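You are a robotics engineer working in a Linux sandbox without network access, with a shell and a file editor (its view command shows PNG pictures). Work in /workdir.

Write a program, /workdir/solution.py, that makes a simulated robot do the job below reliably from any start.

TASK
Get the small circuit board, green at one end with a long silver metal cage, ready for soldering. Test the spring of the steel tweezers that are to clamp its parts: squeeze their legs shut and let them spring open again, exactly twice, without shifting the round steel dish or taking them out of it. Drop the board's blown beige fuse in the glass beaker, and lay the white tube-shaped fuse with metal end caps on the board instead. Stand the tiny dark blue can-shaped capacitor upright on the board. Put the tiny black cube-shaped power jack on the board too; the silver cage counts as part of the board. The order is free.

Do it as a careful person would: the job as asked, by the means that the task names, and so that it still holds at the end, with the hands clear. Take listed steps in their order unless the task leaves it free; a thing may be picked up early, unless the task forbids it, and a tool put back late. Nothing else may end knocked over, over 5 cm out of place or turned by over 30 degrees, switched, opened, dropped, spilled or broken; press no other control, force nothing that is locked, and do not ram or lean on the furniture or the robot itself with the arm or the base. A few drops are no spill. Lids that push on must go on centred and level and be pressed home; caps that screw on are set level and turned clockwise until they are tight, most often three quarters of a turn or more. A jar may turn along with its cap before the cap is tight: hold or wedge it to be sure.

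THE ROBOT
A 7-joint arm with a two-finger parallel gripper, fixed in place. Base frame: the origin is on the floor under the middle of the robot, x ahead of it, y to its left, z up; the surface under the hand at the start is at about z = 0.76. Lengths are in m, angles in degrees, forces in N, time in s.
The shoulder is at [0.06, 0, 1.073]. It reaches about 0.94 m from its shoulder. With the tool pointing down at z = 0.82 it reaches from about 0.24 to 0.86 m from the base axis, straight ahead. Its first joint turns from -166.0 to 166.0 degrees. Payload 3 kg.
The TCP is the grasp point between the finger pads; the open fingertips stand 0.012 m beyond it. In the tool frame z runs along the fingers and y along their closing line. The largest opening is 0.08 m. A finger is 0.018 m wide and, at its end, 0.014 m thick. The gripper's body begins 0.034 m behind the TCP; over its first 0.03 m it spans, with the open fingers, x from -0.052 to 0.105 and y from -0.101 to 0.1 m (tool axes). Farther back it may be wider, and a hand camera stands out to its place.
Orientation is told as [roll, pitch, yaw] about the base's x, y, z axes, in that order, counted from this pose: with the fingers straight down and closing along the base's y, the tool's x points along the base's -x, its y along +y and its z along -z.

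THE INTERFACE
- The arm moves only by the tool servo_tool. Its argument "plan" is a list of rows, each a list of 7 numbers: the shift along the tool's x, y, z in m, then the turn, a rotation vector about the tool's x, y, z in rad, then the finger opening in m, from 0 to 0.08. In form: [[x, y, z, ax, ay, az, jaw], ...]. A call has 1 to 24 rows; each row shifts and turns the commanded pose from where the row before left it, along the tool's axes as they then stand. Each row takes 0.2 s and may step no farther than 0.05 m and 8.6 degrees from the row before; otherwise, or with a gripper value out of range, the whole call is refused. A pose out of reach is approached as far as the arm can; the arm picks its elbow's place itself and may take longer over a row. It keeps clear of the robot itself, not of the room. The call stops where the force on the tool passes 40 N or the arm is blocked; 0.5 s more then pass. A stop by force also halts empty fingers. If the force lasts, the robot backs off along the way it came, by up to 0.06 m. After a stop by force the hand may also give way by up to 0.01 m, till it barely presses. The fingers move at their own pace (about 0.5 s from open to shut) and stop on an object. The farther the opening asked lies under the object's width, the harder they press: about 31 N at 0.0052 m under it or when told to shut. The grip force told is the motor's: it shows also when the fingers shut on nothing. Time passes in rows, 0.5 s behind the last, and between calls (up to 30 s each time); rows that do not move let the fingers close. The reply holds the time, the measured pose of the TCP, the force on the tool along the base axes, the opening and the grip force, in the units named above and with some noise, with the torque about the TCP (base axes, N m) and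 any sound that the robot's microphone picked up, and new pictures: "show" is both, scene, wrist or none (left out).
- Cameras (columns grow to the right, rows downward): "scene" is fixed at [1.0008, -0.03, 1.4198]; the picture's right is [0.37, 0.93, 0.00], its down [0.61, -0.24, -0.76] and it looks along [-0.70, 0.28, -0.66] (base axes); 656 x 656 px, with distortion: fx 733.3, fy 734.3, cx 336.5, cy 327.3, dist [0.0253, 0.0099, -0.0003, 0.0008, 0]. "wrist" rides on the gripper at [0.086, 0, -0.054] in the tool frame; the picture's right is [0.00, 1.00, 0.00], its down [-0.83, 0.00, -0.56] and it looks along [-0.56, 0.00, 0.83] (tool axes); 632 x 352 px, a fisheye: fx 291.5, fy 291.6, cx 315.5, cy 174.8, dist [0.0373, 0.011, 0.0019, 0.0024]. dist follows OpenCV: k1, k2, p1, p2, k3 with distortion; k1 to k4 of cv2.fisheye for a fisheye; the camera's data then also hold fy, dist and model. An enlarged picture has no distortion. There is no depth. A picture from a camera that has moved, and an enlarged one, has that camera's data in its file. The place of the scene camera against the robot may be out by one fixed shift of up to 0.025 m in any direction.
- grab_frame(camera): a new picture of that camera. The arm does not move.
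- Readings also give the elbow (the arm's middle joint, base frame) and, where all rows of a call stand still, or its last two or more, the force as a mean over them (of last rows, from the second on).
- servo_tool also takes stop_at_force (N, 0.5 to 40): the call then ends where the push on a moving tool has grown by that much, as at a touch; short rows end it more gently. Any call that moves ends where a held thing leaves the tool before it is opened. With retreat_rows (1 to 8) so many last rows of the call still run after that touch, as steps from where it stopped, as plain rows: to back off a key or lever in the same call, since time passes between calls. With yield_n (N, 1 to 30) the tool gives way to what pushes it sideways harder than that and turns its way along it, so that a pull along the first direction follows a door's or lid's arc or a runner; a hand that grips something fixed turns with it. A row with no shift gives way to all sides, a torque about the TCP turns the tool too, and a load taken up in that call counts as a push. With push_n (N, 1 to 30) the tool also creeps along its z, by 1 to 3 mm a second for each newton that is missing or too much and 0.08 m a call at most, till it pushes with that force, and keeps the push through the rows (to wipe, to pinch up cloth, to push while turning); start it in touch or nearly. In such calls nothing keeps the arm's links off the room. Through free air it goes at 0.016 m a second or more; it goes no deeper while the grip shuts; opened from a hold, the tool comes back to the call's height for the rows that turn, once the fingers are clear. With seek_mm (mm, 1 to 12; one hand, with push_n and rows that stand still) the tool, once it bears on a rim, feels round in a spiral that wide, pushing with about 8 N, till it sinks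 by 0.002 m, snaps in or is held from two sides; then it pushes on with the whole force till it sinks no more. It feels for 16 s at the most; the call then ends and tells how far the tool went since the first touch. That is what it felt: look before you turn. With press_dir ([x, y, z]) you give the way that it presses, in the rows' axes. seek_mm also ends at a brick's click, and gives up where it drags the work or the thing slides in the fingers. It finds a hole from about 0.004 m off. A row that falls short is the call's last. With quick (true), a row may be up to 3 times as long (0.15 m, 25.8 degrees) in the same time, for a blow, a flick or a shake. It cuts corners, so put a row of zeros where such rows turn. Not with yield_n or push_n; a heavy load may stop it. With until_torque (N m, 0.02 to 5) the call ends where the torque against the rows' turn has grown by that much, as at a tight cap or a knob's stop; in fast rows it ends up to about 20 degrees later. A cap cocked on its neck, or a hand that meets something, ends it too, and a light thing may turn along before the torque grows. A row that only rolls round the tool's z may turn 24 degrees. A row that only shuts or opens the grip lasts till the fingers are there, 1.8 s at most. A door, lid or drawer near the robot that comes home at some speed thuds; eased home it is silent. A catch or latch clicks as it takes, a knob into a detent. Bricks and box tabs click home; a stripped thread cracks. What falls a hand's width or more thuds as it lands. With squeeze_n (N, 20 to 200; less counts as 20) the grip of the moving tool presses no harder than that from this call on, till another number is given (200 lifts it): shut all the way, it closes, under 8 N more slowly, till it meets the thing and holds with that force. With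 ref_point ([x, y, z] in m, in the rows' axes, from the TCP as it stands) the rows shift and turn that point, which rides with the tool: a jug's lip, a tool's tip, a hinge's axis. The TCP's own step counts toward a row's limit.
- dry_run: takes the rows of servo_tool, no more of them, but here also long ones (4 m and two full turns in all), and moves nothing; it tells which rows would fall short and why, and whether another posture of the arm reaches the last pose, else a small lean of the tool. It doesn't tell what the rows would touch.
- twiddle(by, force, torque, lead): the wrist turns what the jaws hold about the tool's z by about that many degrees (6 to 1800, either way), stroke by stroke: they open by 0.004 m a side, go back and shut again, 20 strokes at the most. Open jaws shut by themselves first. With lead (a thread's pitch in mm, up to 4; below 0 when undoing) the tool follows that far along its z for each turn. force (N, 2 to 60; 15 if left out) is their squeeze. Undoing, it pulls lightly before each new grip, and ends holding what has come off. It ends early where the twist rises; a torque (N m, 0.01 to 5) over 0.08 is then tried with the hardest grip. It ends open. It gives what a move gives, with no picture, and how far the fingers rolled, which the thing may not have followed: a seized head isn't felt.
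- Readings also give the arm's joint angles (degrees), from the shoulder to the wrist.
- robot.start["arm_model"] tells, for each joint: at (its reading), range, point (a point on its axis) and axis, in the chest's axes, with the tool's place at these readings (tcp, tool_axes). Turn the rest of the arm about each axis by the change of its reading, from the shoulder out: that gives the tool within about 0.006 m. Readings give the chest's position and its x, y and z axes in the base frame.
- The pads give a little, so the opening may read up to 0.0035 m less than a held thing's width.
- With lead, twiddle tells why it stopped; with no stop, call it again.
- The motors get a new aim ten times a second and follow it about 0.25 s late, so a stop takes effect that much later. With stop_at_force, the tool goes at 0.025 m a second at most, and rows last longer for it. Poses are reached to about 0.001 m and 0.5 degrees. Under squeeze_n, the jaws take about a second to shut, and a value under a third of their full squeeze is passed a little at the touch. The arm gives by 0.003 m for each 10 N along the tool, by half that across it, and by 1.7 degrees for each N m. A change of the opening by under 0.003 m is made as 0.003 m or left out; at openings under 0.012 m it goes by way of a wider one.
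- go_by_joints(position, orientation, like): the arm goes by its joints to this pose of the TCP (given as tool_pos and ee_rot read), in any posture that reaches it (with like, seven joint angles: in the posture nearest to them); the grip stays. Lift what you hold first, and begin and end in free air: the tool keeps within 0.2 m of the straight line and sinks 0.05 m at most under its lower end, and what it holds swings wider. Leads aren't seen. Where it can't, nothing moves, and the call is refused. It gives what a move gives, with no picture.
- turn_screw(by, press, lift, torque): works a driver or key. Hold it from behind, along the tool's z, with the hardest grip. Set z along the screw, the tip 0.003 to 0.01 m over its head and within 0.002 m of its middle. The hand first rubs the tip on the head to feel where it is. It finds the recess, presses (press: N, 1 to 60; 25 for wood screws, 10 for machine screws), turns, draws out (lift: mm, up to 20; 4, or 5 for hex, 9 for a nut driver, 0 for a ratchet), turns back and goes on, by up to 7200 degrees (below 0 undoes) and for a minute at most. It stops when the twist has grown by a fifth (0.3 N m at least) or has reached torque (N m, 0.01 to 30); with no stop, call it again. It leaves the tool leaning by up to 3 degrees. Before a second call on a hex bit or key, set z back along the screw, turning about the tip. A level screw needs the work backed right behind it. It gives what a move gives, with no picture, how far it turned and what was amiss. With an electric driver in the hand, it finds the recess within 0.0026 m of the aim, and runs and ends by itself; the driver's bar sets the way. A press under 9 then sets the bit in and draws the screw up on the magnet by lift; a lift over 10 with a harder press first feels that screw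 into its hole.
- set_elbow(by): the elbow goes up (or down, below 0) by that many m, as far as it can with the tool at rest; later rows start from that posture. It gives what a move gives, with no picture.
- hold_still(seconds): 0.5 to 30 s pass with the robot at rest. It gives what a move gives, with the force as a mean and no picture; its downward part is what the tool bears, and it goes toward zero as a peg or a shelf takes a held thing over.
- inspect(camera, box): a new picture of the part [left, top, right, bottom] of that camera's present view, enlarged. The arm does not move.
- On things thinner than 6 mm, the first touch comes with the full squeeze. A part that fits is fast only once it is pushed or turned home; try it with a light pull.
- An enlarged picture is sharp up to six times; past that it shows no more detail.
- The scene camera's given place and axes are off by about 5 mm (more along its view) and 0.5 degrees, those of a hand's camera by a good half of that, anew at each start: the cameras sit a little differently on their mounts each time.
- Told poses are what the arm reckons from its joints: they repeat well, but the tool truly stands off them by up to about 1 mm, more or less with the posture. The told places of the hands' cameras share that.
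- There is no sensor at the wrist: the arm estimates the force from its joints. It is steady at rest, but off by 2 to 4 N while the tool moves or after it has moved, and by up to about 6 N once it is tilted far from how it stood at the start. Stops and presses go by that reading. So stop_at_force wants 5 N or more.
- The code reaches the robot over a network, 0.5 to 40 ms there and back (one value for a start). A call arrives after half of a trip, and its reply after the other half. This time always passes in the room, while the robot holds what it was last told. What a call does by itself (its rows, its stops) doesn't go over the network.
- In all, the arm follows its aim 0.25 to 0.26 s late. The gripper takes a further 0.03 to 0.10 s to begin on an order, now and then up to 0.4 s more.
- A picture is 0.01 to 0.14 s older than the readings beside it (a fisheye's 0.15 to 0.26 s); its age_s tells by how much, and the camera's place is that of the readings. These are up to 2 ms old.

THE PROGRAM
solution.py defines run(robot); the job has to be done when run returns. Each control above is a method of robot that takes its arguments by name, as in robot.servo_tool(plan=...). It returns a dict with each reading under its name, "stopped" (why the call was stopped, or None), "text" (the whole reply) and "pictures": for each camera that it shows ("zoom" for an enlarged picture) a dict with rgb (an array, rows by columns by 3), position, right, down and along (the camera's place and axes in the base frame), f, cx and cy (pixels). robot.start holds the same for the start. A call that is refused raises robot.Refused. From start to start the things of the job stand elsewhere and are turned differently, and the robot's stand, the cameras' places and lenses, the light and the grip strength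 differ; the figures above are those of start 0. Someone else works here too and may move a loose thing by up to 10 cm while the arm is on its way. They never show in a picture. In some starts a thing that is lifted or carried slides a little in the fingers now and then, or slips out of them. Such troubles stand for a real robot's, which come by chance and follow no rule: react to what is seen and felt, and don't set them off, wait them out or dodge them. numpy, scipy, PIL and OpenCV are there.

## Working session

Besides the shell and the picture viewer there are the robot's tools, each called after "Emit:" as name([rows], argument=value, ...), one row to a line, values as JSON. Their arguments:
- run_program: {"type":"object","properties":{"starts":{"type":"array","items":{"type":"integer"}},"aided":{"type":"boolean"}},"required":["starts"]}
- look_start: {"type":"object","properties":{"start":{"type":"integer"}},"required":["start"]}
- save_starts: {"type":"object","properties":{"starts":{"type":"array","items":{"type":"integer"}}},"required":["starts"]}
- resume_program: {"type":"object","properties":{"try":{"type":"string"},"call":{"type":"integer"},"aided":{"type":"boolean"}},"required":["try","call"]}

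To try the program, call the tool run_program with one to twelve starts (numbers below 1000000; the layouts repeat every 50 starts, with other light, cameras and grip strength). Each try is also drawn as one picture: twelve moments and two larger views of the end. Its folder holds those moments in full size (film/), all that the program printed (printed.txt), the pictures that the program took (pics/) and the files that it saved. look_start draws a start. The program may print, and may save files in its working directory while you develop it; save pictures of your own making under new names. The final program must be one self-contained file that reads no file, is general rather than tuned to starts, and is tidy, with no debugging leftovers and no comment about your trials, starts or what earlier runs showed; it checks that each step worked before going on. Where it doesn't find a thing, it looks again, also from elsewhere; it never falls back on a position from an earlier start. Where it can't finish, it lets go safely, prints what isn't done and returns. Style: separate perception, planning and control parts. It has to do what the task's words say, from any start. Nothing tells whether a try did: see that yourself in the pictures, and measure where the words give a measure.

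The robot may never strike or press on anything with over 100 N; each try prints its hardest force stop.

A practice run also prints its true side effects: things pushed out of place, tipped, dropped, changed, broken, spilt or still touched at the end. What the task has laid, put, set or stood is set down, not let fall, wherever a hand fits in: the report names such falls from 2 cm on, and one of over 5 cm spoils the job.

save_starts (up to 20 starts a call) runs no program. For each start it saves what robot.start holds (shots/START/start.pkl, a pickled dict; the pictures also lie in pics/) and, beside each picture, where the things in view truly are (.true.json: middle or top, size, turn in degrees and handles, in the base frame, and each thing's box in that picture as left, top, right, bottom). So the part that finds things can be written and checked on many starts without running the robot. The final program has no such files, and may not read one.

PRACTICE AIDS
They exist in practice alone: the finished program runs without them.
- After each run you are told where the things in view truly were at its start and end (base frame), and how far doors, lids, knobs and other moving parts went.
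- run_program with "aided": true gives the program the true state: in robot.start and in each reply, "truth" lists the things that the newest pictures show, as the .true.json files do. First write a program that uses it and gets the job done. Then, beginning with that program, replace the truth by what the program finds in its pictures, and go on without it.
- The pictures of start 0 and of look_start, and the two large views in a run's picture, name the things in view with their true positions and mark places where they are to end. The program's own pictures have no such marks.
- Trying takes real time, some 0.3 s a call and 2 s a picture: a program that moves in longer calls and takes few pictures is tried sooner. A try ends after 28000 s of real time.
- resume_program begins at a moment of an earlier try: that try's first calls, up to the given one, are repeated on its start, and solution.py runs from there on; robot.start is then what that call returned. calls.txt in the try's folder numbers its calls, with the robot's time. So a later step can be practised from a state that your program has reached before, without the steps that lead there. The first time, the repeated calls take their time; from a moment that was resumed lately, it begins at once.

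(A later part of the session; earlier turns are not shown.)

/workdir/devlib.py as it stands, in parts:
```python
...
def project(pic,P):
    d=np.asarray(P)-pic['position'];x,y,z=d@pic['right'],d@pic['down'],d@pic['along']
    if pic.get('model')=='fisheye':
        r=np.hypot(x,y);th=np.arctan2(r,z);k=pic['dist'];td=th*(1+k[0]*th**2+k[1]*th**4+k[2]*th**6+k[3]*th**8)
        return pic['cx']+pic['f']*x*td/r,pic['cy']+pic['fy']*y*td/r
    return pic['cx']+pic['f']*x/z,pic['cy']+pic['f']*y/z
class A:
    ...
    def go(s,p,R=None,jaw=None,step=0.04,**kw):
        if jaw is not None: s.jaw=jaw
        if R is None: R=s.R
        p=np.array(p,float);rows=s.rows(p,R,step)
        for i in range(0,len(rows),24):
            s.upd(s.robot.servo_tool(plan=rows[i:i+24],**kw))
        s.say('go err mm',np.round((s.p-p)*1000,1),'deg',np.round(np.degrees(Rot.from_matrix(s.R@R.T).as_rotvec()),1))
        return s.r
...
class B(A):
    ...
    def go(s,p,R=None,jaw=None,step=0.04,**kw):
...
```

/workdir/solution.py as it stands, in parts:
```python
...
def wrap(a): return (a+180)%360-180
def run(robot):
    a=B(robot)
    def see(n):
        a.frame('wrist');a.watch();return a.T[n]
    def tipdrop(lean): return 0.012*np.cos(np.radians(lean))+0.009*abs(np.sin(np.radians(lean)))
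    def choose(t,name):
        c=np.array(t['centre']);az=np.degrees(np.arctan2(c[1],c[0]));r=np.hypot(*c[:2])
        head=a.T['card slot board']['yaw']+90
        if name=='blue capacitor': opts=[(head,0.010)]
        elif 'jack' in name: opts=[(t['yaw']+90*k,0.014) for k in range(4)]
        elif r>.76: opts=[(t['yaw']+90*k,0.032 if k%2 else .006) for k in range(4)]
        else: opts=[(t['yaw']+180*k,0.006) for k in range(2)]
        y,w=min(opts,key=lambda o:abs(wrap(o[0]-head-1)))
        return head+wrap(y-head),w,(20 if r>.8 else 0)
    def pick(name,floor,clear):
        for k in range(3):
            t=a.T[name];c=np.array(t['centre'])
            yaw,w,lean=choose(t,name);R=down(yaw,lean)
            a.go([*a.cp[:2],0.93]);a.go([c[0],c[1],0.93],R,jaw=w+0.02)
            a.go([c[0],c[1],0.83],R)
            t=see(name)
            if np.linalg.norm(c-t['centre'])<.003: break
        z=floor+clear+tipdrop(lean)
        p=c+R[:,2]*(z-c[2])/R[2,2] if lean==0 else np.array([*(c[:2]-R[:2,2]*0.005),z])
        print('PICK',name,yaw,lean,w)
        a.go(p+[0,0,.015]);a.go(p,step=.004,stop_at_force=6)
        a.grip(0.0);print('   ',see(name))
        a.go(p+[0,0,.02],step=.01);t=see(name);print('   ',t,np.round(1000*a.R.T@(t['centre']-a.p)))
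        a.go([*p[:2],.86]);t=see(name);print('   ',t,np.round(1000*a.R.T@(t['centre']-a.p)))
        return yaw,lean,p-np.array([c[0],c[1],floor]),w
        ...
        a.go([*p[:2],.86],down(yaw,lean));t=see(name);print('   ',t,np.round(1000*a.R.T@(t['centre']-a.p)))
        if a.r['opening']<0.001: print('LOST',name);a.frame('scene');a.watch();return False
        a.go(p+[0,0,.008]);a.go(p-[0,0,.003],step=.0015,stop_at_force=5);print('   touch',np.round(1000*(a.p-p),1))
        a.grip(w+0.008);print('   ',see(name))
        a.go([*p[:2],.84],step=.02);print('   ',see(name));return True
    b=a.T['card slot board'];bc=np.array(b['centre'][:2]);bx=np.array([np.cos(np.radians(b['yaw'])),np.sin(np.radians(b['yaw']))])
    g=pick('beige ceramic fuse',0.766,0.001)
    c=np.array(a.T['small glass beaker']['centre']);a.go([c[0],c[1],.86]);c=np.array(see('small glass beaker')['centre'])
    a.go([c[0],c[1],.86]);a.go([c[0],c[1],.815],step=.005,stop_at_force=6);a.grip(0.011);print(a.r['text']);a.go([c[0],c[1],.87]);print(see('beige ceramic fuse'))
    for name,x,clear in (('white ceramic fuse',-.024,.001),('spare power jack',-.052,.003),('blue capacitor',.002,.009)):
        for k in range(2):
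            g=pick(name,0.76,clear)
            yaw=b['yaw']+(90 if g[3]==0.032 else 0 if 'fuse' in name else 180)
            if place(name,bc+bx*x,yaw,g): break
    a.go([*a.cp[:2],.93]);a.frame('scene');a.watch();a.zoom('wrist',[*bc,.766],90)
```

```bash
cd /workdir; grep -A3 "PICK white" runs/005_start3/printed.txt | head -4 | cut -c1-170; python3 - <<'E'
s=open('solution.py').read()
s=s.replace("a.go([c[0],c[1],.815],step","a.go([c[0],c[1],.827],step").replace("jaw=w+0.02","jaw=w+0.012")
s=s.replace("def run(robot):\n","def run(robot):\n    sys.stdout.flush();old=sys.stdout;sys.stdout=open('log.txt','w')\n    try: run2(robot)\n    finally: sys.stdout.close();sys.stdout=old\ndef run2(robot):\n")
open('solution.py','w').write(s)
E
```

```text
PICK white ceramic fuse -21.0 0 0.006
go err [-0.1 -0.5  0.8]  | t 26.7 [0.4619, 0.5855, 0.7888] F [1.5, 0.2, 0.3] op 0.0259 0.1 None 
go err [ 0.3  0.2 12. ]  | t 28.0 [0.4623, 0.5862, 0.785] F [0.0, 0.5, 0.2] op 0.0259 0.1 stopped in row 4: the force on the tool changed by as much as was asked; the com
grip 0.0 | t 28.9 [0.4623, 0.5863, 0.7852] F [0.2, 0.6, 0.3] op 0.0 16.3 None 
```

Emit:
run_program(starts=[50,51,57,59,100,101,13,17], aided=true)

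```text
start 50: the program ran to its end; ended at 75 s after 83 calls; force stops 1, the hardest at 40 N; side effects: none; picture: runs/006_start50/film.png
truly, at the start (base frame, m): tweezers leg middle [0.6, 0.17, 0.778], turned to -0.0 degrees (shut 0.0, open 5.0); beige ceramic fuse middle [0.387, 0.419, 0.769], turned -45.0 degrees; small glass beaker middle [0.291, 0.254, 0.788], turned -23.0 degrees; blue capacitor middle [0.61, 0.364, 0.77], turned -43.0 degrees; card slot board middle [0.401, 0.405, 0.763], turned -45.0 degrees; white ceramic fuse middle [0.721, 0.307, 0.763], turned 120.0 degrees; spare power jack middle [0.488, 0.079, 0.765], turned 89.0 degrees; grey penlight cell middle [0.493, 0.483, 0.767], turned 49.0 degrees; blue penlight cell middle [0.444, 0.533, 0.767], turned 35.0 degrees; coin cell middle [0.373, 0.547, 0.762], turned -45.0 degrees; spare processor chip middle [0.387, 0.596, 0.762], turned -39.0 degrees; soldering iron cord middle [0.599, 0.528, 0.766]; power resistor middle [0.663, 0.313, 0.765], turned -35.0 degrees; steel tweezers middle [0.605, 0.173, 0.778], turned -47.0 degrees; steel parts dish middle [0.613, 0.165, 0.781], turned -45.0 degrees; black test probe middle [0.309, 0.675, 0.765], turned -136.0 degrees
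truly, at the end (base frame, m): small glass beaker middle [0.293, 0.253, 0.788], turned -22.0 degrees; blue capacitor middle [0.402, 0.404, 0.776], turned 52.0 degrees; card slot board middle [0.402, 0.405, 0.763], turned -45.0 degrees; white ceramic fuse middle [0.387, 0.422, 0.769], turned 136.0 degrees; spare power jack middle [0.364, 0.443, 0.771], turned 135.0 degrees; grey penlight cell middle [0.493, 0.483, 0.767], turned 49.0 degrees; blue penlight cell middle [0.444, 0.533, 0.767], turned 35.0 degrees; coin cell middle [0.373, 0.547, 0.762], turned -45.0 degrees; spare processor chip middle [0.387, 0.596, 0.762], turned -39.0 degrees; soldering iron cord middle [0.599, 0.528, 0.766]; black test probe middle [0.309, 0.675, 0.765], turned -136.0 degrees; steel parts dish middle [0.613, 0.165, 0.781], turned -45.0 degrees; red test probe middle [0.284, 0.7, 0.765], turned -136.0 degrees; solder station heat knob middle [0.568, 0.687, 0.788], turned to 0.0 degrees (shut 0.0, open 180.0); memory module middle [0.484, 0.718, 0.761], turned -37.0 degrees; soldering iron middle [0.707, 0.622, 0.793], turned -135.0 degrees
truly, parts that move: tweezers leg turns from 0 (shut) to 5 (open) degrees: -0 at the start, -0 to -0 on the way, -0 at the end; solder station heat knob turns from 0 (shut) to 180 (open) degrees: 0 at the start, 0 to 0 on the way, 0 at the end; middle left parts cabinet drawer slides from 0 (shut) to 125 (open) mm: 0 at the start, 0 to 0 on the way, 0 at the end; supply current limit knob turns from 0 (shut) to 270 (open) degrees: 0 at the start, 0 to 0 on the way, 0 at the end; supply volts knob turns from 0 (shut) to 270 (open) degrees: 0 at the start, 0 to 0 on the way, 0 at the end; supply power switch turns from 0 (shut) to 40 (open) degrees: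 -0 at the start, -0 to -0 on the way, -0 at the end

start 51: the program ran to its end; ended at 77 s after 83 calls; force stops 0; side effects: none; picture: runs/006_start51/film.png
truly, at the start (base frame, m): tweezers leg middle [0.66, 0.11, 0.778], turned to -0.0 degrees (shut 0.0, open 5.0); beige ceramic fuse middle [0.447, 0.359, 0.769], turned -45.0 degrees; small glass beaker middle [0.192, 0.347, 0.788], turned -58.0 degrees; blue capacitor middle [0.657, 0.304, 0.77], turned 102.0 degrees; card slot board middle [0.461, 0.345, 0.763], turned -45.0 degrees; white ceramic fuse middle [0.479, 0.418, 0.763], turned -166.0 degrees; spare power jack middle [0.608, 0.249, 0.765], turned 105.0 degrees; coin cell middle [0.433, 0.487, 0.762], turned -45.0 degrees; spare processor chip middle [0.447, 0.536, 0.762], turned -39.0 degrees; blue penlight cell middle [0.503, 0.473, 0.767], turned 35.0 degrees; black test lead middle [0.131, 0.639, 0.767]; black test probe middle [0.309, 0.675, 0.765], turned -136.0 degrees; red test lead plug middle [0.047, 0.648, 0.794], turned -46.0 degrees; grey penlight cell middle [0.553, 0.423, 0.767], turned 49.0 degrees; red test probe middle [0.284, 0.7, 0.765], turned -136.0 degrees; black test lead plug middle [0.033, 0.661, 0.794], turned -46.0 degrees
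truly, at the end (base frame, m): tweezers leg middle [0.66, 0.11, 0.778], turned to -0.0 degrees (shut 0.0, open 5.0); small glass beaker middle [0.192, 0.347, 0.788], turned -58.0 degrees; blue capacitor middle [0.463, 0.343, 0.776], turned -168.0 degrees; card slot board middle [0.461, 0.345, 0.763], turned -45.0 degrees; white ceramic fuse middle [0.444, 0.363, 0.769], turned 135.0 degrees; spare power jack middle [0.424, 0.382, 0.771], turned -135.0 degrees; grey penlight cell middle [0.553, 0.423, 0.767], turned 49.0 degrees; blue penlight cell middle [0.503, 0.473, 0.767], turned 35.0 degrees; coin cell middle [0.433, 0.487, 0.762], turned -45.0 degrees; spare processor chip middle [0.447, 0.536, 0.762], turned -39.0 degrees; soldering iron cord middle [0.599, 0.529, 0.766]; power resistor middle [0.723, 0.253, 0.765], turned -35.0 degrees; supply volts knob middle [0.762, 0.402, 0.826], turned to 0.0 degrees (shut 0.0, open 270.0); supply power switch middle [0.75, 0.408, 0.784], turned to -0.0 degrees (shut 0.0, open 40.0); steel tweezers middle [0.666, 0.113, 0.778], turned -47.0 degrees; steel parts dish middle [0.673, 0.105, 0.781], turned -45.0 degrees
truly, parts that move: tweezers leg turns from 0 (shut) to 5 (open) degrees: -0 at the start, -0 to -0 on the way, -0 at the end; supply volts knob turns from 0 (shut) to 270 (open) degrees: 0 at the start, 0 to 0 on the way, 0 at the end; supply power switch turns from 0 (shut) to 40 (open) degrees: -0 at the start, -0 to -0 on the way, -0 at the end; multimeter dial turns from 0 (shut) to 144 (open) degrees: 0 at the start, 0 to 0 on the way, 0 at the end; solder station heat knob turns from 0 (shut) to 180 (open) degrees: 0 at the start, 0 to 0 on the way, 0 at the end; supply current limit knob turns from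 0 (shut) to 270 (open) degrees: 0 at the start, 0 to 0 on the way, 0 at the end

start 57: the program ran to its end; ended at 77 s after 83 calls; force stops 0; side effects: none; picture: runs/006_start57/film.png
truly, at the start (base frame, m): tweezers leg middle [0.502, -0.287, 0.778], turned to -0.0 degrees (shut 0.0, open 5.0); beige ceramic fuse middle [0.528, 0.04, 0.769], turned -90.0 degrees; small glass beaker middle [0.447, -0.005, 0.788], turned -45.0 degrees; blue capacitor middle [0.639, -0.141, 0.77], turned -95.0 degrees; card slot board middle [0.528, 0.02, 0.763], turned -90.0 degrees; white ceramic fuse middle [0.713, -0.263, 0.763], turned -54.0 degrees; spare power jack middle [0.453, -0.155, 0.765], turned -21.0 degrees; coin cell middle [0.608, 0.14, 0.762], turned -90.0 degrees; blue penlight cell middle [0.648, 0.08, 0.767], turned -10.0 degrees; grey penlight cell middle [0.648, 0.01, 0.767], turned 4.0 degrees; spare processor chip middle [0.653, 0.165, 0.762], turned -84.0 degrees; soldering iron cord middle [0.797, 0.0, 0.766]; black test probe middle [0.696, 0.309, 0.765], turned 179.0 degrees; red test probe middle [0.696, 0.344, 0.765], turned 179.0 degrees; power resistor middle [0.648, -0.23, 0.765], turned -80.0 degrees; black test lead middle [0.545, 0.409, 0.767]
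truly, at the end (base frame, m): tweezers leg middle [0.502, -0.287, 0.778], turned to -0.0 degrees (shut 0.0, open 5.0); beige ceramic fuse middle [0.446, -0.005, 0.772], turned -91.0 degrees; small glass beaker middle [0.447, -0.005, 0.788], turned -45.0 degrees; blue capacitor middle [0.528, 0.019, 0.776], turned -7.0 degrees; card slot board middle [0.528, 0.02, 0.763], turned -90.0 degrees; white ceramic fuse middle [0.528, 0.044, 0.769], turned -90.0 degrees; spare power jack middle [0.528, 0.072, 0.771], turned 90.0 degrees; grey penlight cell middle [0.648, 0.01, 0.767], turned 4.0 degrees; blue penlight cell middle [0.648, 0.08, 0.767], turned -10.0 degrees; coin cell middle [0.608, 0.14, 0.762], turned -90.0 degrees; spare processor chip middle [0.653, 0.165, 0.762], turned -84.0 degrees; soldering iron cord middle [0.797, 0.0, 0.766]; power resistor middle [0.648, -0.23, 0.765], turned -80.0 degrees; steel tweezers middle [0.508, -0.289, 0.778], turned -92.0 degrees; steel parts dish middle [0.508, -0.3, 0.781], turned -90.0 degrees; black test probe middle [0.696, 0.309, 0.765], turned 179.0 degrees
truly, parts that move: tweezers leg turns from 0 (shut) to 5 (open) degrees: -0 at the start, -0 to -0 on the way, -0 at the end; supply current limit knob turns from 0 (shut) to 270 (open) degrees: 0 at the start, 0 to 0 on the way, 0 at the end; supply volts knob turns from 0 (shut) to 270 (open) degrees: 0 at the start, 0 to 0 on the way, 0 at the end; supply power switch turns from 0 (shut) to 40 (open) degrees: -0 at the start, -0 to -0 on the way, -0 at the end

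start 59: the program ran to its end; ended at 77 s after 83 calls; force stops 0; side effects: none; picture: runs/006_start59/film.png
truly, at the start (base frame, m): tweezers leg middle [0.559, 0.211, 0.778], turned to -0.0 degrees (shut 0.0, open 5.0); beige ceramic fuse middle [0.346, 0.46, 0.769], turned -45.0 degrees; small glass beaker middle [0.341, 0.307, 0.788], turned -110.0 degrees; blue capacitor middle [0.687, 0.263, 0.77], turned -143.0 degrees; card slot board middle [0.36, 0.446, 0.763], turned -45.0 degrees; white ceramic fuse middle [0.712, 0.376, 0.763], turned -172.0 degrees; spare power jack middle [0.46, 0.393, 0.765], turned 168.0 degrees; coin cell middle [0.331, 0.588, 0.762], turned -45.0 degrees; blue penlight cell middle [0.402, 0.574, 0.767], turned 35.0 degrees; grey penlight cell middle [0.452, 0.524, 0.767], turned 49.0 degrees; spare processor chip middle [0.346, 0.637, 0.762], turned -39.0 degrees; black test lead middle [0.096, 0.674, 0.767]; black test probe middle [0.273, 0.71, 0.765], turned -136.0 degrees; red test probe middle [0.249, 0.735, 0.765], turned -136.0 degrees; red test lead plug middle [0.011, 0.683, 0.794], turned -46.0 degrees; black test lead plug middle [-0.002, 0.697, 0.794], turned -46.0 degrees
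truly, at the end (base frame, m): tweezers leg middle [0.559, 0.211, 0.778], turned to -0.0 degrees (shut 0.0, open 5.0); beige ceramic fuse middle [0.341, 0.308, 0.772], turned -45.0 degrees; small glass beaker middle [0.341, 0.307, 0.788], turned -110.0 degrees; blue capacitor middle [0.362, 0.443, 0.776], turned -54.0 degrees; card slot board middle [0.36, 0.446, 0.763], turned -45.0 degrees; white ceramic fuse middle [0.343, 0.463, 0.769], turned 136.0 degrees; spare power jack middle [0.323, 0.483, 0.771], turned -135.0 degrees; grey penlight cell middle [0.452, 0.524, 0.767], turned 49.0 degrees; blue penlight cell middle [0.402, 0.574, 0.767], turned 35.0 degrees; coin cell middle [0.331, 0.588, 0.762], turned -45.0 degrees; spare processor chip middle [0.346, 0.637, 0.762], turned -39.0 degrees; soldering iron cord middle [0.563, 0.564, 0.766]; power resistor middle [0.621, 0.355, 0.765], turned -35.0 degrees; black test probe middle [0.273, 0.71, 0.765], turned -136.0 degrees; steel tweezers middle [0.564, 0.214, 0.778], turned -47.0 degrees; red test probe middle [0.249, 0.735, 0.765], turned -136.0 degrees
truly, parts that move: tweezers leg turns from 0 (shut) to 5 (open) degrees: -0 at the start, -0 to -0 on the way, -0 at the end; solder station heat knob turns from 0 (shut) to 180 (open) degrees: 0 at the start, 0 to 0 on the way, 0 at the end; supply power switch turns from 0 (shut) to 40 (open) degrees: -0 at the start, -0 to -0 on the way, -0 at the end; supply volts knob turns from 0 (shut) to 270 (open) degrees: 0 at the start, 0 to 0 on the way, 0 at the end; supply current limit knob turns from 0 (shut) to 270 (open) degrees: 0 at the start, 0 to 0 on the way, 0 at the end

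start 100: the program ran to its end; ended at 91 s after 101 calls; force stops 1, the hardest at 40 N; side effects: none; picture: runs/006_start100/film.png
truly, at the start (base frame, m): tweezers leg middle [0.6, 0.17, 0.778], turned to -0.0 degrees (shut 0.0, open 5.0); beige ceramic fuse middle [0.387, 0.419, 0.769], turned -45.0 degrees; small glass beaker middle [0.291, 0.254, 0.788], turned -23.0 degrees; blue capacitor middle [0.61, 0.364, 0.77], turned -43.0 degrees; card slot board middle [0.401, 0.405, 0.763], turned -45.0 degrees; white ceramic fuse middle [0.721, 0.307, 0.763], turned 120.0 degrees; spare power jack middle [0.488, 0.079, 0.765], turned 89.0 degrees; coin cell middle [0.372, 0.547, 0.762], turned -45.0 degrees; blue penlight cell middle [0.443, 0.533, 0.767], turned 35.0 degrees; grey penlight cell middle [0.493, 0.483, 0.767], turned 49.0 degrees; spare processor chip middle [0.387, 0.596, 0.762], turned -39.0 degrees; black test lead middle [0.131, 0.639, 0.767]
truly, at the end (base frame, m): tweezers leg middle [0.604, 0.172, 0.778], turned to -0.0 degrees (shut 0.0, open 5.0); small glass beaker middle [0.291, 0.254, 0.788], turned -22.0 degrees; blue capacitor middle [0.404, 0.403, 0.776], turned 51.0 degrees; card slot board middle [0.401, 0.406, 0.763], turned -45.0 degrees; white ceramic fuse middle [0.385, 0.421, 0.769], turned 135.0 degrees; spare power jack middle [0.512, 0.16, 0.765], turned 87.0 degrees; grey penlight cell middle [0.493, 0.483, 0.767], turned 49.0 degrees; blue penlight cell middle [0.443, 0.533, 0.767], turned 35.0 degrees; coin cell middle [0.372, 0.547, 0.762], turned -45.0 degrees; spare processor chip middle [0.387, 0.596, 0.762], turned -39.0 degrees; soldering iron cord middle [0.599, 0.529,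 0.766]; power resistor middle [0.662, 0.314, 0.765], turned -35.0 degrees; black test probe middle [0.309, 0.675, 0.765], turned -136.0 degrees; steel tweezers middle [0.61, 0.174, 0.778], turned -45.0 degrees; steel parts dish middle [0.618, 0.167, 0.781], turned -43.0 degrees; red test probe middle [0.284, 0.7, 0.765], turned -136.0 degrees
truly, parts that move: tweezers leg turns from 0 (shut) to 5 (open) degrees: -0 at the start, -0 to -0 on the way, -0 at the end; solder station heat knob turns from 0 (shut) to 180 (open) degrees: 0 at the start, 0 to 0 on the way, 0 at the end; supply power switch turns from 0 (shut) to 40 (open) degrees: -0 at the start, -0 to -0 on the way, -0 at the end; supply current limit knob turns from 0 (shut) to 270 (open) degrees: 0 at the start, 0 to 0 on the way, 0 at the end; supply volts knob turns from 0 (shut) to 270 (open) degrees: 0 at the start, 0 to 0 on the way, 0 at the end

start 101: the program ran to its end; ended at 75 s after 83 calls; force stops 0; side effects: none; picture: runs/006_start101/film.png
truly, at the start (base frame, m): tweezers leg middle [0.66, 0.11, 0.778], turned to -0.0 degrees (shut 0.0, open 5.0); beige ceramic fuse middle [0.447, 0.359, 0.769], turned -45.0 degrees; small glass beaker middle [0.192, 0.347, 0.788], turned -58.0 degrees; blue capacitor middle [0.657, 0.304, 0.77], turned 102.0 degrees; card slot board middle [0.461, 0.345, 0.763], turned -45.0 degrees; white ceramic fuse middle [0.479, 0.418, 0.763], turned -166.0 degrees; spare power jack middle [0.608, 0.249, 0.765], turned 105.0 degrees; black test lead middle [0.131, 0.639, 0.767]; red test lead plug middle [0.047, 0.648, 0.794], turned -46.0 degrees; black test lead plug middle [0.033, 0.661, 0.794], turned -46.0 degrees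; multimeter dial middle [0.064, 0.694, 0.79], turned to 0.0 degrees (shut 0.0, open 144.0); red test lead middle [0.1, 0.698, 0.779]; black test probe middle [0.309, 0.675, 0.765], turned -136.0 degrees; coin cell middle [0.433, 0.487, 0.762], turned -45.0 degrees; red test probe middle [0.284, 0.7, 0.765], turned -136.0 degrees; black multimeter middle [0.068, 0.698, 0.775], turned -46.0 degrees
truly, at the end (base frame, m): tweezers leg middle [0.66, 0.11, 0.778], turned to -0.0 degrees (shut 0.0, open 5.0); small glass beaker middle [0.192, 0.346, 0.788], turned -58.0 degrees; blue capacitor middle [0.462, 0.343, 0.776], turned -168.0 degrees; card slot board middle [0.462, 0.346, 0.763], turned -45.0 degrees; white ceramic fuse middle [0.445, 0.36, 0.769], turned 135.0 degrees; spare power jack middle [0.423, 0.383, 0.771], turned -135.0 degrees; grey penlight cell middle [0.553, 0.423, 0.767], turned 49.0 degrees; blue penlight cell middle [0.503, 0.473, 0.767], turned 35.0 degrees; coin cell middle [0.433, 0.487, 0.762], turned -45.0 degrees; spare processor chip middle [0.447, 0.536, 0.762], turned -39.0 degrees; soldering iron cord middle [0.599, 0.529, 0.766]; power resistor middle [0.723, 0.253, 0.765], turned -35.0 degrees; supply volts knob middle [0.762, 0.402, 0.826], turned to 0.0 degrees (shut 0.0, open 270.0); supply power switch middle [0.75, 0.408, 0.784], turned to -0.0 degrees (shut 0.0, open 40.0); steel tweezers middle [0.666, 0.113, 0.778], turned -47.0 degrees; steel parts dish middle [0.673, 0.105, 0.781], turned -45.0 degrees
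truly, parts that move: tweezers leg turns from 0 (shut) to 5 (open) degrees: -0 at the start, -0 to -0 on the way, -0 at the end; multimeter dial turns from 0 (shut) to 144 (open) degrees: 0 at the start, 0 to 0 on the way, 0 at the end; supply volts knob turns from 0 (shut) to 270 (open) degrees: 0 at the start, 0 to 0 on the way, 0 at the end; supply power switch turns from 0 (shut) to 40 (open) degrees: -0 at the start, -0 to -0 on the way, -0 at the end; solder station heat knob turns from 0 (shut) to 180 (open) degrees: 0 at the start, 0 to 0 on the way, 0 at the end; supply current limit knob turns from 0 (shut) to 270 (open) degrees: 0 at the start, 0 to 0 on the way, 0 at the end

start 13: the program ran to its end; ended at 84 s after 91 calls; force stops 0; side effects: none; picture: runs/006_start13/film.png
truly, at the start (base frame, m): tweezers leg middle [0.551, 0.219, 0.778], turned to -0.0 degrees (shut 0.0, open 5.0); beige ceramic fuse middle [0.338, 0.468, 0.769], turned -45.0 degrees; small glass beaker middle [0.19, 0.447, 0.788], turned -45.0 degrees; blue capacitor middle [0.666, 0.345, 0.77], turned 46.0 degrees; card slot board middle [0.352, 0.454, 0.763], turned -45.0 degrees; white ceramic fuse middle [0.572, 0.418, 0.763], turned 60.0 degrees; spare power jack middle [0.262, 0.367, 0.765], turned -1.0 degrees; steel parts dish middle [0.564, 0.214, 0.781], turned -45.0 degrees; steel tweezers middle [0.557, 0.221, 0.778], turned -47.0 degrees
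truly, at the end (base frame, m): tweezers leg middle [0.551, 0.219, 0.778], turned to -0.0 degrees (shut 0.0, open 5.0); beige ceramic fuse middle [0.191, 0.447, 0.772], turned -45.0 degrees; small glass beaker middle [0.191, 0.447, 0.788], turned -44.0 degrees; blue capacitor middle [0.353, 0.454, 0.776], turned 136.0 degrees; card slot board middle [0.352, 0.454, 0.763], turned -45.0 degrees; white ceramic fuse middle [0.334, 0.473, 0.769], turned -45.0 degrees; spare power jack middle [0.313, 0.492, 0.771], turned 135.0 degrees; grey penlight cell middle [0.444, 0.532, 0.767], turned 49.0 degrees; blue penlight cell middle [0.395, 0.581, 0.767], turned 35.0 degrees; coin cell middle [0.324, 0.595, 0.762], turned -45.0 degrees; spare processor chip middle [0.338, 0.645, 0.762], turned -39.0 degrees; black test probe middle [0.309, 0.675, 0.765], turned -136.0 degrees; red test probe middle [0.284, 0.7, 0.765], turned -136.0 degrees; soldering iron cord middle [0.599, 0.528, 0.766]; power resistor middle [0.614, 0.362, 0.765], turned -35.0 degrees; black test lead middle [0.131, 0.639, 0.767]
truly, parts that move: tweezers leg turns from 0 (shut) to 5 (open) degrees: -0 at the start, -0 to -0 on the way, -0 at the end; supply current limit knob turns from 0 (shut) to 270 (open) degrees: 0 at the start, 0 to 0 on the way, 0 at the end; supply volts knob turns from 0 (shut) to 270 (open) degrees: 0 at the start, 0 to 0 on the way, 0 at the end; supply power switch turns from 0 (shut) to 40 (open) degrees: -0 at the start, -0 to -0 on the way, -0 at the end; solder station heat knob turns from 0 (shut) to 180 (open) degrees: 0 at the start, 0 to 0 on the way, 0 at the end; multimeter dial turns from 0 (shut) to 144 (open) degrees: 0 at the start, 0 to 0 on the way, 0 at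 the end

start 17: the program ran to its end; ended at 83 s after 93 calls; force stops 0; side effects: none; picture: runs/006_start17/film.png
truly, at the start (base frame, m): tweezers leg middle [0.513, 0.186, 0.778], turned to -0.0 degrees (shut 0.0, open 5.0); beige ceramic fuse middle [0.301, 0.435, 0.769], turned -45.0 degrees; small glass beaker middle [0.271, 0.329, 0.788], turned -150.0 degrees; blue capacitor middle [0.655, 0.373, 0.77], turned -125.0 degrees; card slot board middle [0.315, 0.421, 0.763], turned -45.0 degrees; white ceramic fuse middle [0.564, 0.39, 0.763], turned -12.0 degrees; spare power jack middle [0.348, 0.112, 0.765], turned 118.0 degrees; grey penlight cell middle [0.407, 0.499, 0.767], turned 49.0 degrees; steel tweezers middle [0.519, 0.188, 0.778], turned -47.0 degrees; steel parts dish middle [0.527, 0.18, 0.781], turned -45.0 degrees; power resistor middle [0.576, 0.329, 0.765], turned -35.0 degrees; blue penlight cell middle [0.357, 0.548, 0.767], turned 35.0 degrees; coin cell middle [0.286, 0.562, 0.762], turned -45.0 degrees; soldering iron cord middle [0.528, 0.528, 0.766]; supply volts knob middle [0.691, 0.401, 0.826], turned to 0.0 degrees (shut 0.0, open 270.0); spare processor chip middle [0.301, 0.612, 0.762], turned -39.0 degrees
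truly, at the end (base frame, m): tweezers leg middle [0.513, 0.186, 0.778], turned to -0.0 degrees (shut 0.0, open 5.0); beige ceramic fuse middle [0.27, 0.329, 0.772], turned -45.0 degrees; small glass beaker middle [0.271, 0.329, 0.788], turned -150.0 degrees; blue capacitor middle [0.655, 0.373, 0.77], turned -125.0 degrees; card slot board middle [0.315, 0.421, 0.763], turned -45.0 degrees; white ceramic fuse middle [0.298, 0.438, 0.769], turned -45.0 degrees; spare power jack middle [0.278, 0.457, 0.771], turned -135.0 degrees; grey penlight cell middle [0.407, 0.499, 0.767], turned 49.0 degrees; blue penlight cell middle [0.357, 0.548, 0.767], turned 35.0 degrees; coin cell middle [0.286, 0.562, 0.762], turned -45.0 degrees; spare processor chip middle [0.301, 0.612, 0.762], turned -39.0 degrees; soldering iron cord middle [0.528, 0.528, 0.766]; black test probe middle [0.238, 0.675, 0.765], turned -136.0 degrees; power resistor middle [0.576, 0.329, 0.765], turned -35.0 degrees; steel tweezers middle [0.519, 0.188, 0.778], turned -47.0 degrees; red test probe middle [0.214, 0.7, 0.765], turned -136.0 degrees
truly, parts that move: tweezers leg turns from 0 (shut) to 5 (open) degrees: -0 at the start, -0 to -0 on the way, -0 at the end; supply volts knob turns from 0 (shut) to 270 (open) degrees: 0 at the start, 0 to 0.5 on the way, 0.4 at the end; solder station heat knob turns from 0 (shut) to 180 (open) degrees: 0 at the start, 0 to 0 on the way, 0 at the end; supply power switch turns from 0 (shut) to 40 (open) degrees: -0 at the start, -0 to -0 on the way, -0 at the end; supply current limit knob turns from 0 (shut) to 270 (open) degrees: 0 at the start, 0 to 0 on the way, 0 at the end
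```

```bash
cd /workdir; ls runs/006_start100; cat > shortlog.sh <<'E'
grep -E "PICK|LOST|MOVED|^grip|stopped|touch" $1 | sed -E 's/\| t ([0-9.]+) (\[[^]]*\]) F \[[^]]*\]/t\1 \2/; s/stopped in (row [0-9]+): the force on the tool (changed|passed).*/\1 \2/' | cut -c1-150
E
f=$(find runs/006_start50 -name log.txt); echo == 50; bash shortlog.sh $f | head -28; echo == 100;  bash shortlog.sh $(find runs/006_start100 -name log.txt) | sed -n 5,48p; echo == 13;  bash shortlog.sh $(find runs/006_start13 -name log.txt) | grep -E "PICK|LOST|grip|row"
```

```text
calls.txt
film
film.png
log.txt
pics
printed.txt
solution.py
== 50
PICK beige ceramic fuse 135.0 0 0.006
grip 0.0 t9.1 [0.3867, 0.4192, 0.7789] op 0.005 38.1 None 
    MOVED beige ceramic fuse [0.387 0.419 0.769] -> [0.387 0.419 0.789] yaw -45.0 tilt 1 rel tool [ 0.  0. 10.]
    MOVED beige ceramic fuse [0.387 0.419 0.789] -> [0.386 0.419 0.85 ] yaw -45.0 tilt 1 rel tool [-1.  0. 10.]
    MOVED beige ceramic fuse [0.386 0.419 0.85 ] -> [0.291 0.254 0.849] yaw -45.0 tilt 1 rel tool [-0. -0. 11.]
    MOVED beige ceramic fuse [0.291 0.254 0.849] -> [0.291 0.254 0.817] yaw -45.0 tilt 1 rel tool [ 0.  1. 10.]
grip 0.011 t17.1 [0.2908, 0.2538, 0.8277] op 0.0106 0.0 row 1 passed
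row 1 passed
    MOVED beige ceramic fuse [0.291 0.254 0.817] -> [0.287 0.248 0.772] yaw -44.0 tilt 144 rel tool [ 2.  7. 99.]
PICK white ceramic fuse 30.0 0 0.032
grip 0.0 t26.5 [0.7207, 0.3053, 0.7726] op 0.0307 38.1 None 
    MOVED white ceramic fuse [0.721 0.307 0.763] -> [0.722 0.306 0.782] yaw 120.0 tilt 0 rel tool [-1.  0. 10.]
    MOVED white ceramic fuse [0.722 0.306 0.782] -> [0.721 0.306 0.85 ] yaw 120.0 tilt 0 rel tool [-1.  0.  9.]
    MOVED white ceramic fuse [0.721 0.306 0.85 ] -> [0.385 0.422 0.851] yaw 136.0 tilt 0 rel tool [-1.  0.  9.]
    MOVED white ceramic fuse [0.385 0.422 0.851] -> [0.386 0.423 0.778] yaw 136.0 tilt 0 rel tool [-2.  0. 10.]
go err [ 0.7 -0.9  2.3]  t34.0 [0.3847, 0.4211, 0.7783] op 0.0307 38.5 row 8 changed
    MOVED white ceramic fuse [0.386 0.423 0.778] -> [0.385 0.422 0.769] yaw 136.0 tilt 0 rel tool [-1.  0.  9.]
   touch [ 0.7 -0.9 -0.7]
grip 0.04 t35.0 [0.3847, 0.4211, 0.7782] op 0.0399 0.1 None 
PICK spare power jack 89.0 0 0.014
grip 0.0 t43.7 [0.4874, 0.0792, 0.7749] op 0.0132 38.2 None 
    MOVED spare power jack [0.488 0.079 0.765] -> [0.486 0.079 0.786] yaw 89.0 tilt 0 rel tool [-0.  1.  9.]
    MOVED spare power jack [0.486 0.079 0.786] -> [0.487 0.079 0.851] yaw 89.0 tilt 0 rel tool [ 1. -0.  9.]
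    MOVED spare power jack [0.487 0.079 0.851] -> [0.365 0.442 0.851] yaw 135.0 tilt 0 rel tool [-0. -0.  9.]
    MOVED spare power jack [0.365 0.442 0.851] -> [0.364 0.442 0.779] yaw 135.0 tilt 0 rel tool [ 0.  0. 10.]
go err [0.2 0.7 2.4]  t53.0 [0.3644, 0.4425, 0.7804] op 0.0132 38.3 row 8 changed
    MOVED spare power jack [0.364 0.442 0.779] -> [0.364 0.443 0.771] yaw 135.0 tilt 0 rel tool [-1. -0.  9.]
   touch [ 0.2  0.7 -0.6]
== 100
    MOVED beige ceramic fuse [0.387 0.419 0.85 ] -> [0.291 0.254 0.85 ] yaw -45.0 tilt 1 rel tool [-0.  0. 10.]
    MOVED beige ceramic fuse [0.291 0.254 0.85 ] -> [0.292 0.255 0.817] yaw -45.0 tilt 1 rel tool [-0. -0. 10.]
grip 0.011 t16.9 [0.2921, 0.2544, 0.8273] op 0.0109 0.5 None 
    MOVED beige ceramic fuse [0.292 0.255 0.817] -> [0.291 0.255 0.772] yaw -45.0 tilt 0 rel tool [-1. -1. 97.]
PICK white ceramic fuse 30.0 0 0.032
grip 0.0 t27.1 [0.7215, 0.3082, 0.7728] op 0.0308 32.6 None 
    MOVED white ceramic fuse [0.721 0.307 0.763] -> [0.721 0.306 0.783] yaw 120.0 tilt 1 rel tool [ 1. -2. 10.]
    MOVED white ceramic fuse [0.721 0.306 0.783] -> [0.721 0.306 0.849] yaw 120.0 tilt 1 rel tool [ 1. -2. 10.]
    MOVED white ceramic fuse [0.721 0.306 0.849] -> [0.384 0.421 0.85 ] yaw 135.0 tilt 1 rel tool [ 1. -0. 10.]
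    MOVED white ceramic fuse [0.384 0.421 0.85 ] -> [0.385 0.421 0.778] yaw 135.0 tilt 0 rel tool [ 1. -2.  9.]
go err [ 1.  -0.2  2.1]  t35.0 [0.385, 0.4218, 0.7781] op 0.0308 32.8 row 8 changed
    MOVED white ceramic fuse [0.385 0.421 0.778] -> [0.385 0.421 0.769] yaw 135.0 tilt 0 rel tool [ 1. -1.  9.]
   touch [ 1.  -0.2 -0.9]
grip 0.04 t36.2 [0.385, 0.4217, 0.7781] op 0.0398 0.0 None 
    MOVED spare power jack [0.488 0.079 0.765] -> [0.502 0.126 0.765] yaw 84.0 tilt 0 rel tool [-46. -14.  66.]
    MOVED spare power jack [0.502 0.126 0.765] -> [0.503 0.131 0.765] yaw 84.0 tilt 0 rel tool [-51. -15.  66.]
    MOVED spare power jack [0.503 0.131 0.765] -> [0.512 0.16  0.765] yaw 87.0 tilt 0 rel tool [-80. -24. 165.]
PICK spare power jack 87.0 0 0.014
go err [-2.5  0.2  4.9]  t51.8 [0.5095, 0.1602, 0.7949] op 0.0257 0.1 row 1 passed
go err [-2.6  1.2 17.3]  t52.9 [0.5094, 0.1612, 0.7923] op 0.0257 0.0 row 3 changed
grip 0.0 t53.8 [0.5103, 0.1609, 0.7921] op 0.0 25.6 None 
LOST spare power jack
PICK spare power jack 87.0 0 0.014
    MOVED tweezers leg [0.6   0.17  0.778] -> [0.604 0.172 0.778] yaw None tilt None rel tool [-17. -92.  14.]
    MOVED steel tweezers [0.605 0.173 0.778] -> [0.609 0.174 0.778] yaw -45.0 tilt 0 rel tool [-19. -97.  14.]
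    MOVED steel parts dish [0.613 0.165 0.781] -> [0.617 0.167 0.781] yaw -43.0 tilt 0 rel tool [ -13. -105.   11.]
go err [-0.3 -0.6 15.9]  t65.2 [0.5117, 0.1594, 0.7909] op 0.0254 0.0 row 2 changed
grip 0.0 t66.4 [0.5124, 0.1588, 0.7908] op 0.0 26.0 None 
LOST spare power jack
PICK blue capacitor 45.0 0 0.01
grip 0.0 t78.5 [0.611, 0.3637, 0.7807] op 0.009 32.9 None 
    MOVED blue capacitor [0.61  0.364 0.77 ] -> [0.613 0.363 0.79 ] yaw -39.0 tilt 0 rel tool [-1. -2. 10.]
    MOVED blue capacitor [0.613 0.363 0.79 ] -> [0.613 0.363 0.849] yaw -39.0 tilt 0 rel tool [-1. -2. 10.]
    MOVED blue capacitor [0.613 0.363 0.849] -> [0.404 0.403 0.851] yaw 51.0 tilt 1 rel tool [ 1.  0. 10.]
    MOVED blue capacitor [0.404 0.403 0.851] -> [0.404 0.403 0.785] yaw 51.0 tilt 1 rel tool [ 1. -0. 11.]
go err [1.  0.2 2.2]  t87.0 [0.4034, 0.4038, 0.7862] op 0.009 32.9 row 8 changed
    MOVED blue capacitor [0.404 0.403 0.785] -> [0.404 0.403 0.776] yaw 51.0 tilt 1 rel tool [ 1.  0. 10.]
   touch [ 1.   0.2 -0.8]
grip 0.018000000000000002 t88.0 [0.4034, 0.4038, 0.7861] op 0.0179 0.0 None 
== 13
PICK beige ceramic fuse 135.0 0 0.006
grip 0.0 t9.5 [0.3377, 0.4685, 0.7784] op 0.0049 31.0 None 
grip 0.011 t16.5 [0.1894, 0.447, 0.8271] op 0.0109 0.1 None 
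PICK white ceramic fuse 60.0 0 0.006
grip 0.0 t25.3 [0.5722, 0.4183, 0.7721] op 0.0049 31.2 None 
go err [-0.5  0.5  1.9]  t33.9 [0.3345, 0.4715, 0.7779] op 0.0049 31.4 row 8 changed
grip 0.014 t34.8 [0.3345, 0.4715, 0.7778] op 0.014 0.0 None 
PICK spare power jack 9.0 0 0.014
grip 0.0 t53.2 [0.2839, 0.3029, 0.7747] op 0.0133 30.6 None 
go err [-0.4  0.1  2.2]  t62.2 [0.3148, 0.4909, 0.7802] op 0.0133 31.4 row 8 changed
grip 0.022 t63.1 [0.3148, 0.4908, 0.7801] op 0.022 0.0 None 
PICK blue capacitor 45.0 0 0.01
grip 0.0 t72.5 [0.6655, 0.3435, 0.7798] op 0.0088 30.9 None 
go err [ 0.7 -0.2  1.5]  t80.7 [0.3541, 0.4524, 0.7855] op 0.0088 31.2 row 8 changed
grip 0.018000000000000002 t82.1 [0.3541, 0.4524, 0.7854] op 0.0178 0.0 None 
```

```bash
mkdir -p /workdir/src; cd /workdir; cat > src/p0_head.py <<'E'
"""Get the card slot board ready for soldering.

Parts of this file: geometry, perception, planning, control, and the job itself.
Lengths are in m, angles in degrees, forces in N.
"""
from dataclasses import dataclass, field, replace

import cv2
import numpy as np
from scipy import ndimage
from scipy.optimize import least_squares, minimize
from scipy.spatial import cKDTree
from scipy.spatial.transform import Rotation

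BENCH_Z = 0.76
SHOULDER = np.array([0.06, 0.0, 1.073])
CAMERA_AT = np.array([0.086, 0.0, -0.054])
MAX_OPENING = 0.08


# ----------------------------------------------------------------------------------------------
# Geometry
# ----------------------------------------------------------------------------------------------

def wrap(angle, period=360.0):
    return (angle + period / 2) % period - period / 2


def heading(angle):
    """The level unit vector that points along this angle."""
    return np.array([np.cos(np.radians(angle)), np.sin(np.radians(angle)), 0.0])


def azimuth(vector):
    return float(np.degrees(np.arctan2(vector[1], vector[0])))


def turn_z(angle):
    return np.column_stack([heading(angle), heading(angle + 90), [0.0, 0.0, 1.0]])


def up(height):
    return np.array([0.0, 0.0, height])


def at_height(point, z):
    return np.array([point[0], point[1], z])


def gap_xy(a, b):
    return np.linalg.norm(np.asarray(a)[..., :2] - np.asarray(b)[..., :2], axis=-1)


@dataclass(frozen=True)
class Pose:
    """A pose of the TCP whose closing line is level.

    The camera looks along yaw; a positive lean points the fingers that way too.
    """
    pos: np.ndarray
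    yaw: float
    lean: float = 0.0

    @property
    def axes(self):
        tilt = Rotation.from_euler("y", -self.lean, degrees=True).as_matrix()
        return turn_z(self.yaw) @ tilt @ np.diag([-1.0, 1.0, -1.0])

    def shifted(self, by):
        return replace(self, pos=self.pos + by)

    def raised_to(self, z):
        return replace(self, pos=at_height(self.pos, z))

    def steps_to(self, goal, step, turn=7.0):
        """The poses on the straight way to goal, without this one."""
        swing = np.hypot(goal.yaw - self.yaw, goal.lean - self.lean)
        count = int(np.ceil(max(np.linalg.norm(goal.pos - self.pos) / step, swing / turn, 1e-6)))
        return [Pose(self.pos + t * (goal.pos - self.pos), self.yaw + t * (goal.yaw - self.yaw),
                     self.lean + t * (goal.lean - self.lean))
                for t in np.arange(1, count + 1) / count]


class View:
    """A picture of the hand's camera, with the lens and the place it was taken from."""

    def __init__(self, picture, mount=np.zeros(6)):
        self.picture = picture
        self.rgb = np.ascontiguousarray(picture["rgb"], dtype=np.uint8)
        told = np.array([picture["right"], picture["down"], picture["along"]], float)
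        self.axes = Rotation.from_rotvec(mount[3:]).as_matrix().T @ told
        self.pos = np.asarray(picture["position"], float) + mount[:3] @ told
        self.focal = np.array([picture["f"], picture.get("fy", picture["f"])], float)
        self.centre = np.array([picture["cx"], picture["cy"]], float)
        self.fisheye = picture["dist"][:4] if picture.get("model") == "fisheye" else None
        self.size = np.array(self.rgb.shape[1::-1])

    def project(self, points):
        return self.project_local((np.asarray(points) - self.pos) @ self.axes.T)

    def project_local(self, local):
        flat = local[..., :2] / np.maximum(local[..., 2:], 1e-3)
        if self.fisheye is not None:
            radius = np.maximum(np.linalg.norm(flat, axis=-1, keepdims=True), 1e-9)
            flat = flat * self._bend(np.arctan(radius)) / radius
        return flat * self.focal + self.centre

    def _bend(self, angle):
        return angle * np.polyval([*self.fisheye[::-1], 1.0], angle ** 2)

    def rays(self, pixels):
        flat = (np.asarray(pixels, float) - self.centre) / self.focal
        if self.fisheye is not None:
            radius = np.maximum(np.linalg.norm(flat, axis=-1, keepdims=True), 1e-9)
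            angles = np.linspace(0.0, 1.45, 600)
            flat = flat * np.tan(np.interp(radius, self._bend(angles), angles)) / radius
        return np.concatenate([flat, np.ones_like(flat[..., :1])], axis=-1) @ self.axes

    def on_plane(self, pixels, z):
        rays = self.rays(pixels)
        return self.pos + rays * ((z - self.pos[2]) / np.minimum(rays[..., 2], -1e-3))[..., None]

    def contains(self, pixels, border=2):
        return np.all((pixels >= border) & (pixels <= self.size - 1 - border), axis=-1)

    def pixel_size(self, point):
        return float((np.asarray(point) - self.pos) @ self.axes[2] / self.focal[0])
E
cat > src/p3_control.py <<'E'


# ----------------------------------------------------------------------------------------------
# Control
# ----------------------------------------------------------------------------------------------

class Arm:
    """Moves the hand, keeping track of the pose that the robot was last told."""

    ROWS_PER_CALL = 24

    def __init__(self, robot):
        self.robot = robot
        self.reading = robot.start
        self.jaw = float(min(robot.start["opening"], MAX_OPENING))
        self.pose = Pose(np.zeros(3), 0.0)
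        self._take_measured_pose()

    @property
    def pos(self):
        return np.array(self.reading["tool_pos"], float)

    @property
    def axes(self):
        turned = Rotation.from_euler("xyz", self.reading["ee_rot"], degrees=True).as_matrix()
        return turned @ np.diag([-1.0, 1.0, -1.0])

    @property
    def opening(self):
        return self.reading["opening"]

    def _take_measured_pose(self):
        axes = self.axes
        yaw = self.pose.yaw + wrap(azimuth(axes[:, 1]) - 90 - self.pose.yaw)
        lean = np.degrees(np.arctan2(axes[:, 2] @ heading(yaw), -axes[2, 2]))
        self.pose = Pose(self.pos, yaw, float(lean))
        self._told_axes = axes

    def _rows(self, poses):
        rows, pos, axes = [], self.pose.pos, self._told_axes
        for pose in poses:
            turn = Rotation.from_matrix(axes.T @ pose.axes).as_rotvec()
            rows.append([*map(float, axes.T @ (pose.pos - pos)), *map(float, turn), self.jaw])
            pos, axes = pose.pos, pose.axes
        return rows

    def can_reach(self, *goals):
        poses, last = [], self.pose
        for goal in goals:
            poses += last.steps_to(goal, step=0.3, turn=60.0)
            last = goal
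        try:
            return "fall short" not in self.robot.dry_run(plan=self._rows(poses))["text"]
        except self.robot.Refused:
            return False

    def move(self, *goals, step=0.04, settle=0, **options):
        """Goes through the goals in straight lines. Tells whether it got to the last."""
        poses, last = [], self.pose
        for goal in goals:
            poses += last.steps_to(goal, step)
            last = goal
        poses += [last] * settle
        for first in range(0, len(poses), self.ROWS_PER_CALL):
            part = poses[first:first + self.ROWS_PER_CALL]
            self.reading = self.robot.servo_tool(plan=self._rows(part), **options)
            self.pose, self._told_axes = part[-1], part[-1].axes
            if self.reading["stopped"] or np.linalg.norm(self.pos - self.pose.pos) > 0.005:
                self._take_measured_pose()
                return False
        return True

    def set_jaws(self, opening, **options):
        self.jaw = float(np.clip(opening, 0.0, MAX_OPENING))
        self.reading = self.robot.servo_tool(plan=[[0.0] * 6 + [self.jaw]], **options)
        if self.reading["stopped"]:
            self._take_measured_pose()
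        return self.opening


class Eye:
    """Takes pictures with the hand's camera."""

    def __init__(self, robot, arm):
        self.robot = robot
        self.arm = arm
        self.mount = np.zeros(6)
        self.lens = View(robot.start["pictures"]["wrist"])
        self.axes_in_tool = self.lens.axes @ arm.axes

    def frame(self):
        return View(self.robot.grab_frame(camera="wrist")["pictures"]["wrist"], self.mount)

    def enlarge(self, box):
        reply = self.robot.inspect(camera="wrist", box=[int(round(side)) for side in box])
        return View(reply["pictures"]["zoom"], self.mount)

    def close_up(self, point, radius):
        """An enlarged picture of all that lies within radius of the point."""
        in_tool = (point - self.arm.pos) @ self.arm.axes - CAMERA_AT
        middle = self.lens.project_local(self.axes_in_tool @ in_tool)
        half = self.lens.focal[0] * np.arctan(radius / np.linalg.norm(in_tool))
        half = np.clip(half, 40, self.lens.size[1] / 2)
        middle = np.clip(middle, half, self.lens.size - half)
        return self.enlarge([*(middle - half), *(middle + half)])
E
cat > collect.py <<'E'
import sys,pickle
exec(open('/workdir/src/p0_head.py').read());exec(open('/workdir/src/p3_control.py').read())
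def in_reach(pose,limit=0.70):
    z=pose.axes[:,2];d=pose.pos-0.207*z-SHOULDER;a=d@z;b=np.linalg.norm(d-a*z)
    return np.hypot(a,b-0.088)<limit
def cam_pose(cam,yaw): return Pose(cam-Pose(cam,yaw).axes@CAMERA_AT,yaw)
def look_pose(t,h,ang=20,turn=0,limit=.69):
    yaw=azimuth(t)+turn
    for a in range(ang,50,2):
        p=cam_pose(at_height(t,BENCH_Z+h)-heading(yaw)*h*np.tan(np.radians(a)),yaw)
        if in_reach(p,limit): break
    return p
def run(robot):
    arm=Arm(robot);eye=Eye(robot,arm);D=[];T={}
    for t in robot.start['truth']: T[t['name']]=t
    class R:
        def __getattr__(s,n):
            def f(**k):
                r=getattr(robot,n)(**k)
                for t in r.get('truth',[]): T[t['name']]=t
                return r
            return f
    eye.robot=R()
    def keep(tag,v):
        p=dict(v.picture);p['rgb']=cv2.imencode('.png',v.rgb)[1]
        D.append(dict(tag=tag,pic=p,pos=arm.pos,axes=arm.axes,opening=arm.opening,truth=dict(T)))
    C=lambda n:np.array(T[n]['centre'])
    mid=azimuth(C('card slot board'))-15
    for r,azs in ((.28,(-32,0,32)),(.58,(36,12,-12,-36))):
        for a in azs:
            arm.move(cam_pose(heading(mid+a)*r+up(1.17),mid+a),settle=2);keep('survey',eye.enlarge([193,0,438,245]))
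    b=at_height(C('card slot board'),.766)
    for turn,h,ang in ((0,.34,14),(-80,.24,34),(0,.24,16),(90,.30,26),(170,.24,14)):
        arm.move(look_pose(b,h,ang,turn),settle=2);keep('calib',eye.close_up(b,.07))
    for n in ('card slot board','white ceramic fuse','blue capacitor','spare power jack','small glass beaker','tweezers leg'):
        t=C(n);p=look_pose(t,.36,20,limit=.67);f,l=heading(p.yaw),heading(p.yaw+90)
        offs=[0*f,-.04*f+.02*l,.02*f+.04*l,.012*f-.045*l]
        if n in('small glass beaker','tweezers leg'): offs=offs[:2]
        for o in offs:
            arm.move(p.shifted(o),settle=2);keep('scan '+n,eye.close_up(t,.1))
            if n in ('white ceramic fuse','blue capacitor'): keep('frame '+n,eye.frame())
    yb=T['card slot board']['yaw']
    for n in ('white ceramic fuse','blue capacitor','spare power jack','beige ceramic fuse','tweezers leg'):
        t=C(n);yaw=yb+90
        if n=='tweezers leg': yaw=yb if abs(wrap(yb-azimuth(t)))<90 else yb+180;t=t+heading(yb)*.012
        if t@heading(yb+90)>.77 or np.hypot(*t[:2])>.83: continue
        arm.move(arm.pose.raised_to(.98),Pose(at_height(t,.98),yaw));arm.set_jaws(.03)
        if n=='tweezers leg':
            arm.move(Pose(at_height(t,.93)+heading(yaw)*.01,yaw),settle=2);keep('along '+n,eye.close_up(t,.07))
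        arm.move(Pose(at_height(t,.83),yaw),settle=2);keep('hover '+n,eye.close_up(t,.05 if n=='tweezers leg' else .035))
    arm.move(arm.pose.raised_to(.98),settle=2);keep('fingers',eye.enlarge([250,220,380,340]))
    pickle.dump(D,open('data.pkl','wb'))
E
cp collect.py solution.py
```

```text
(no output)
```

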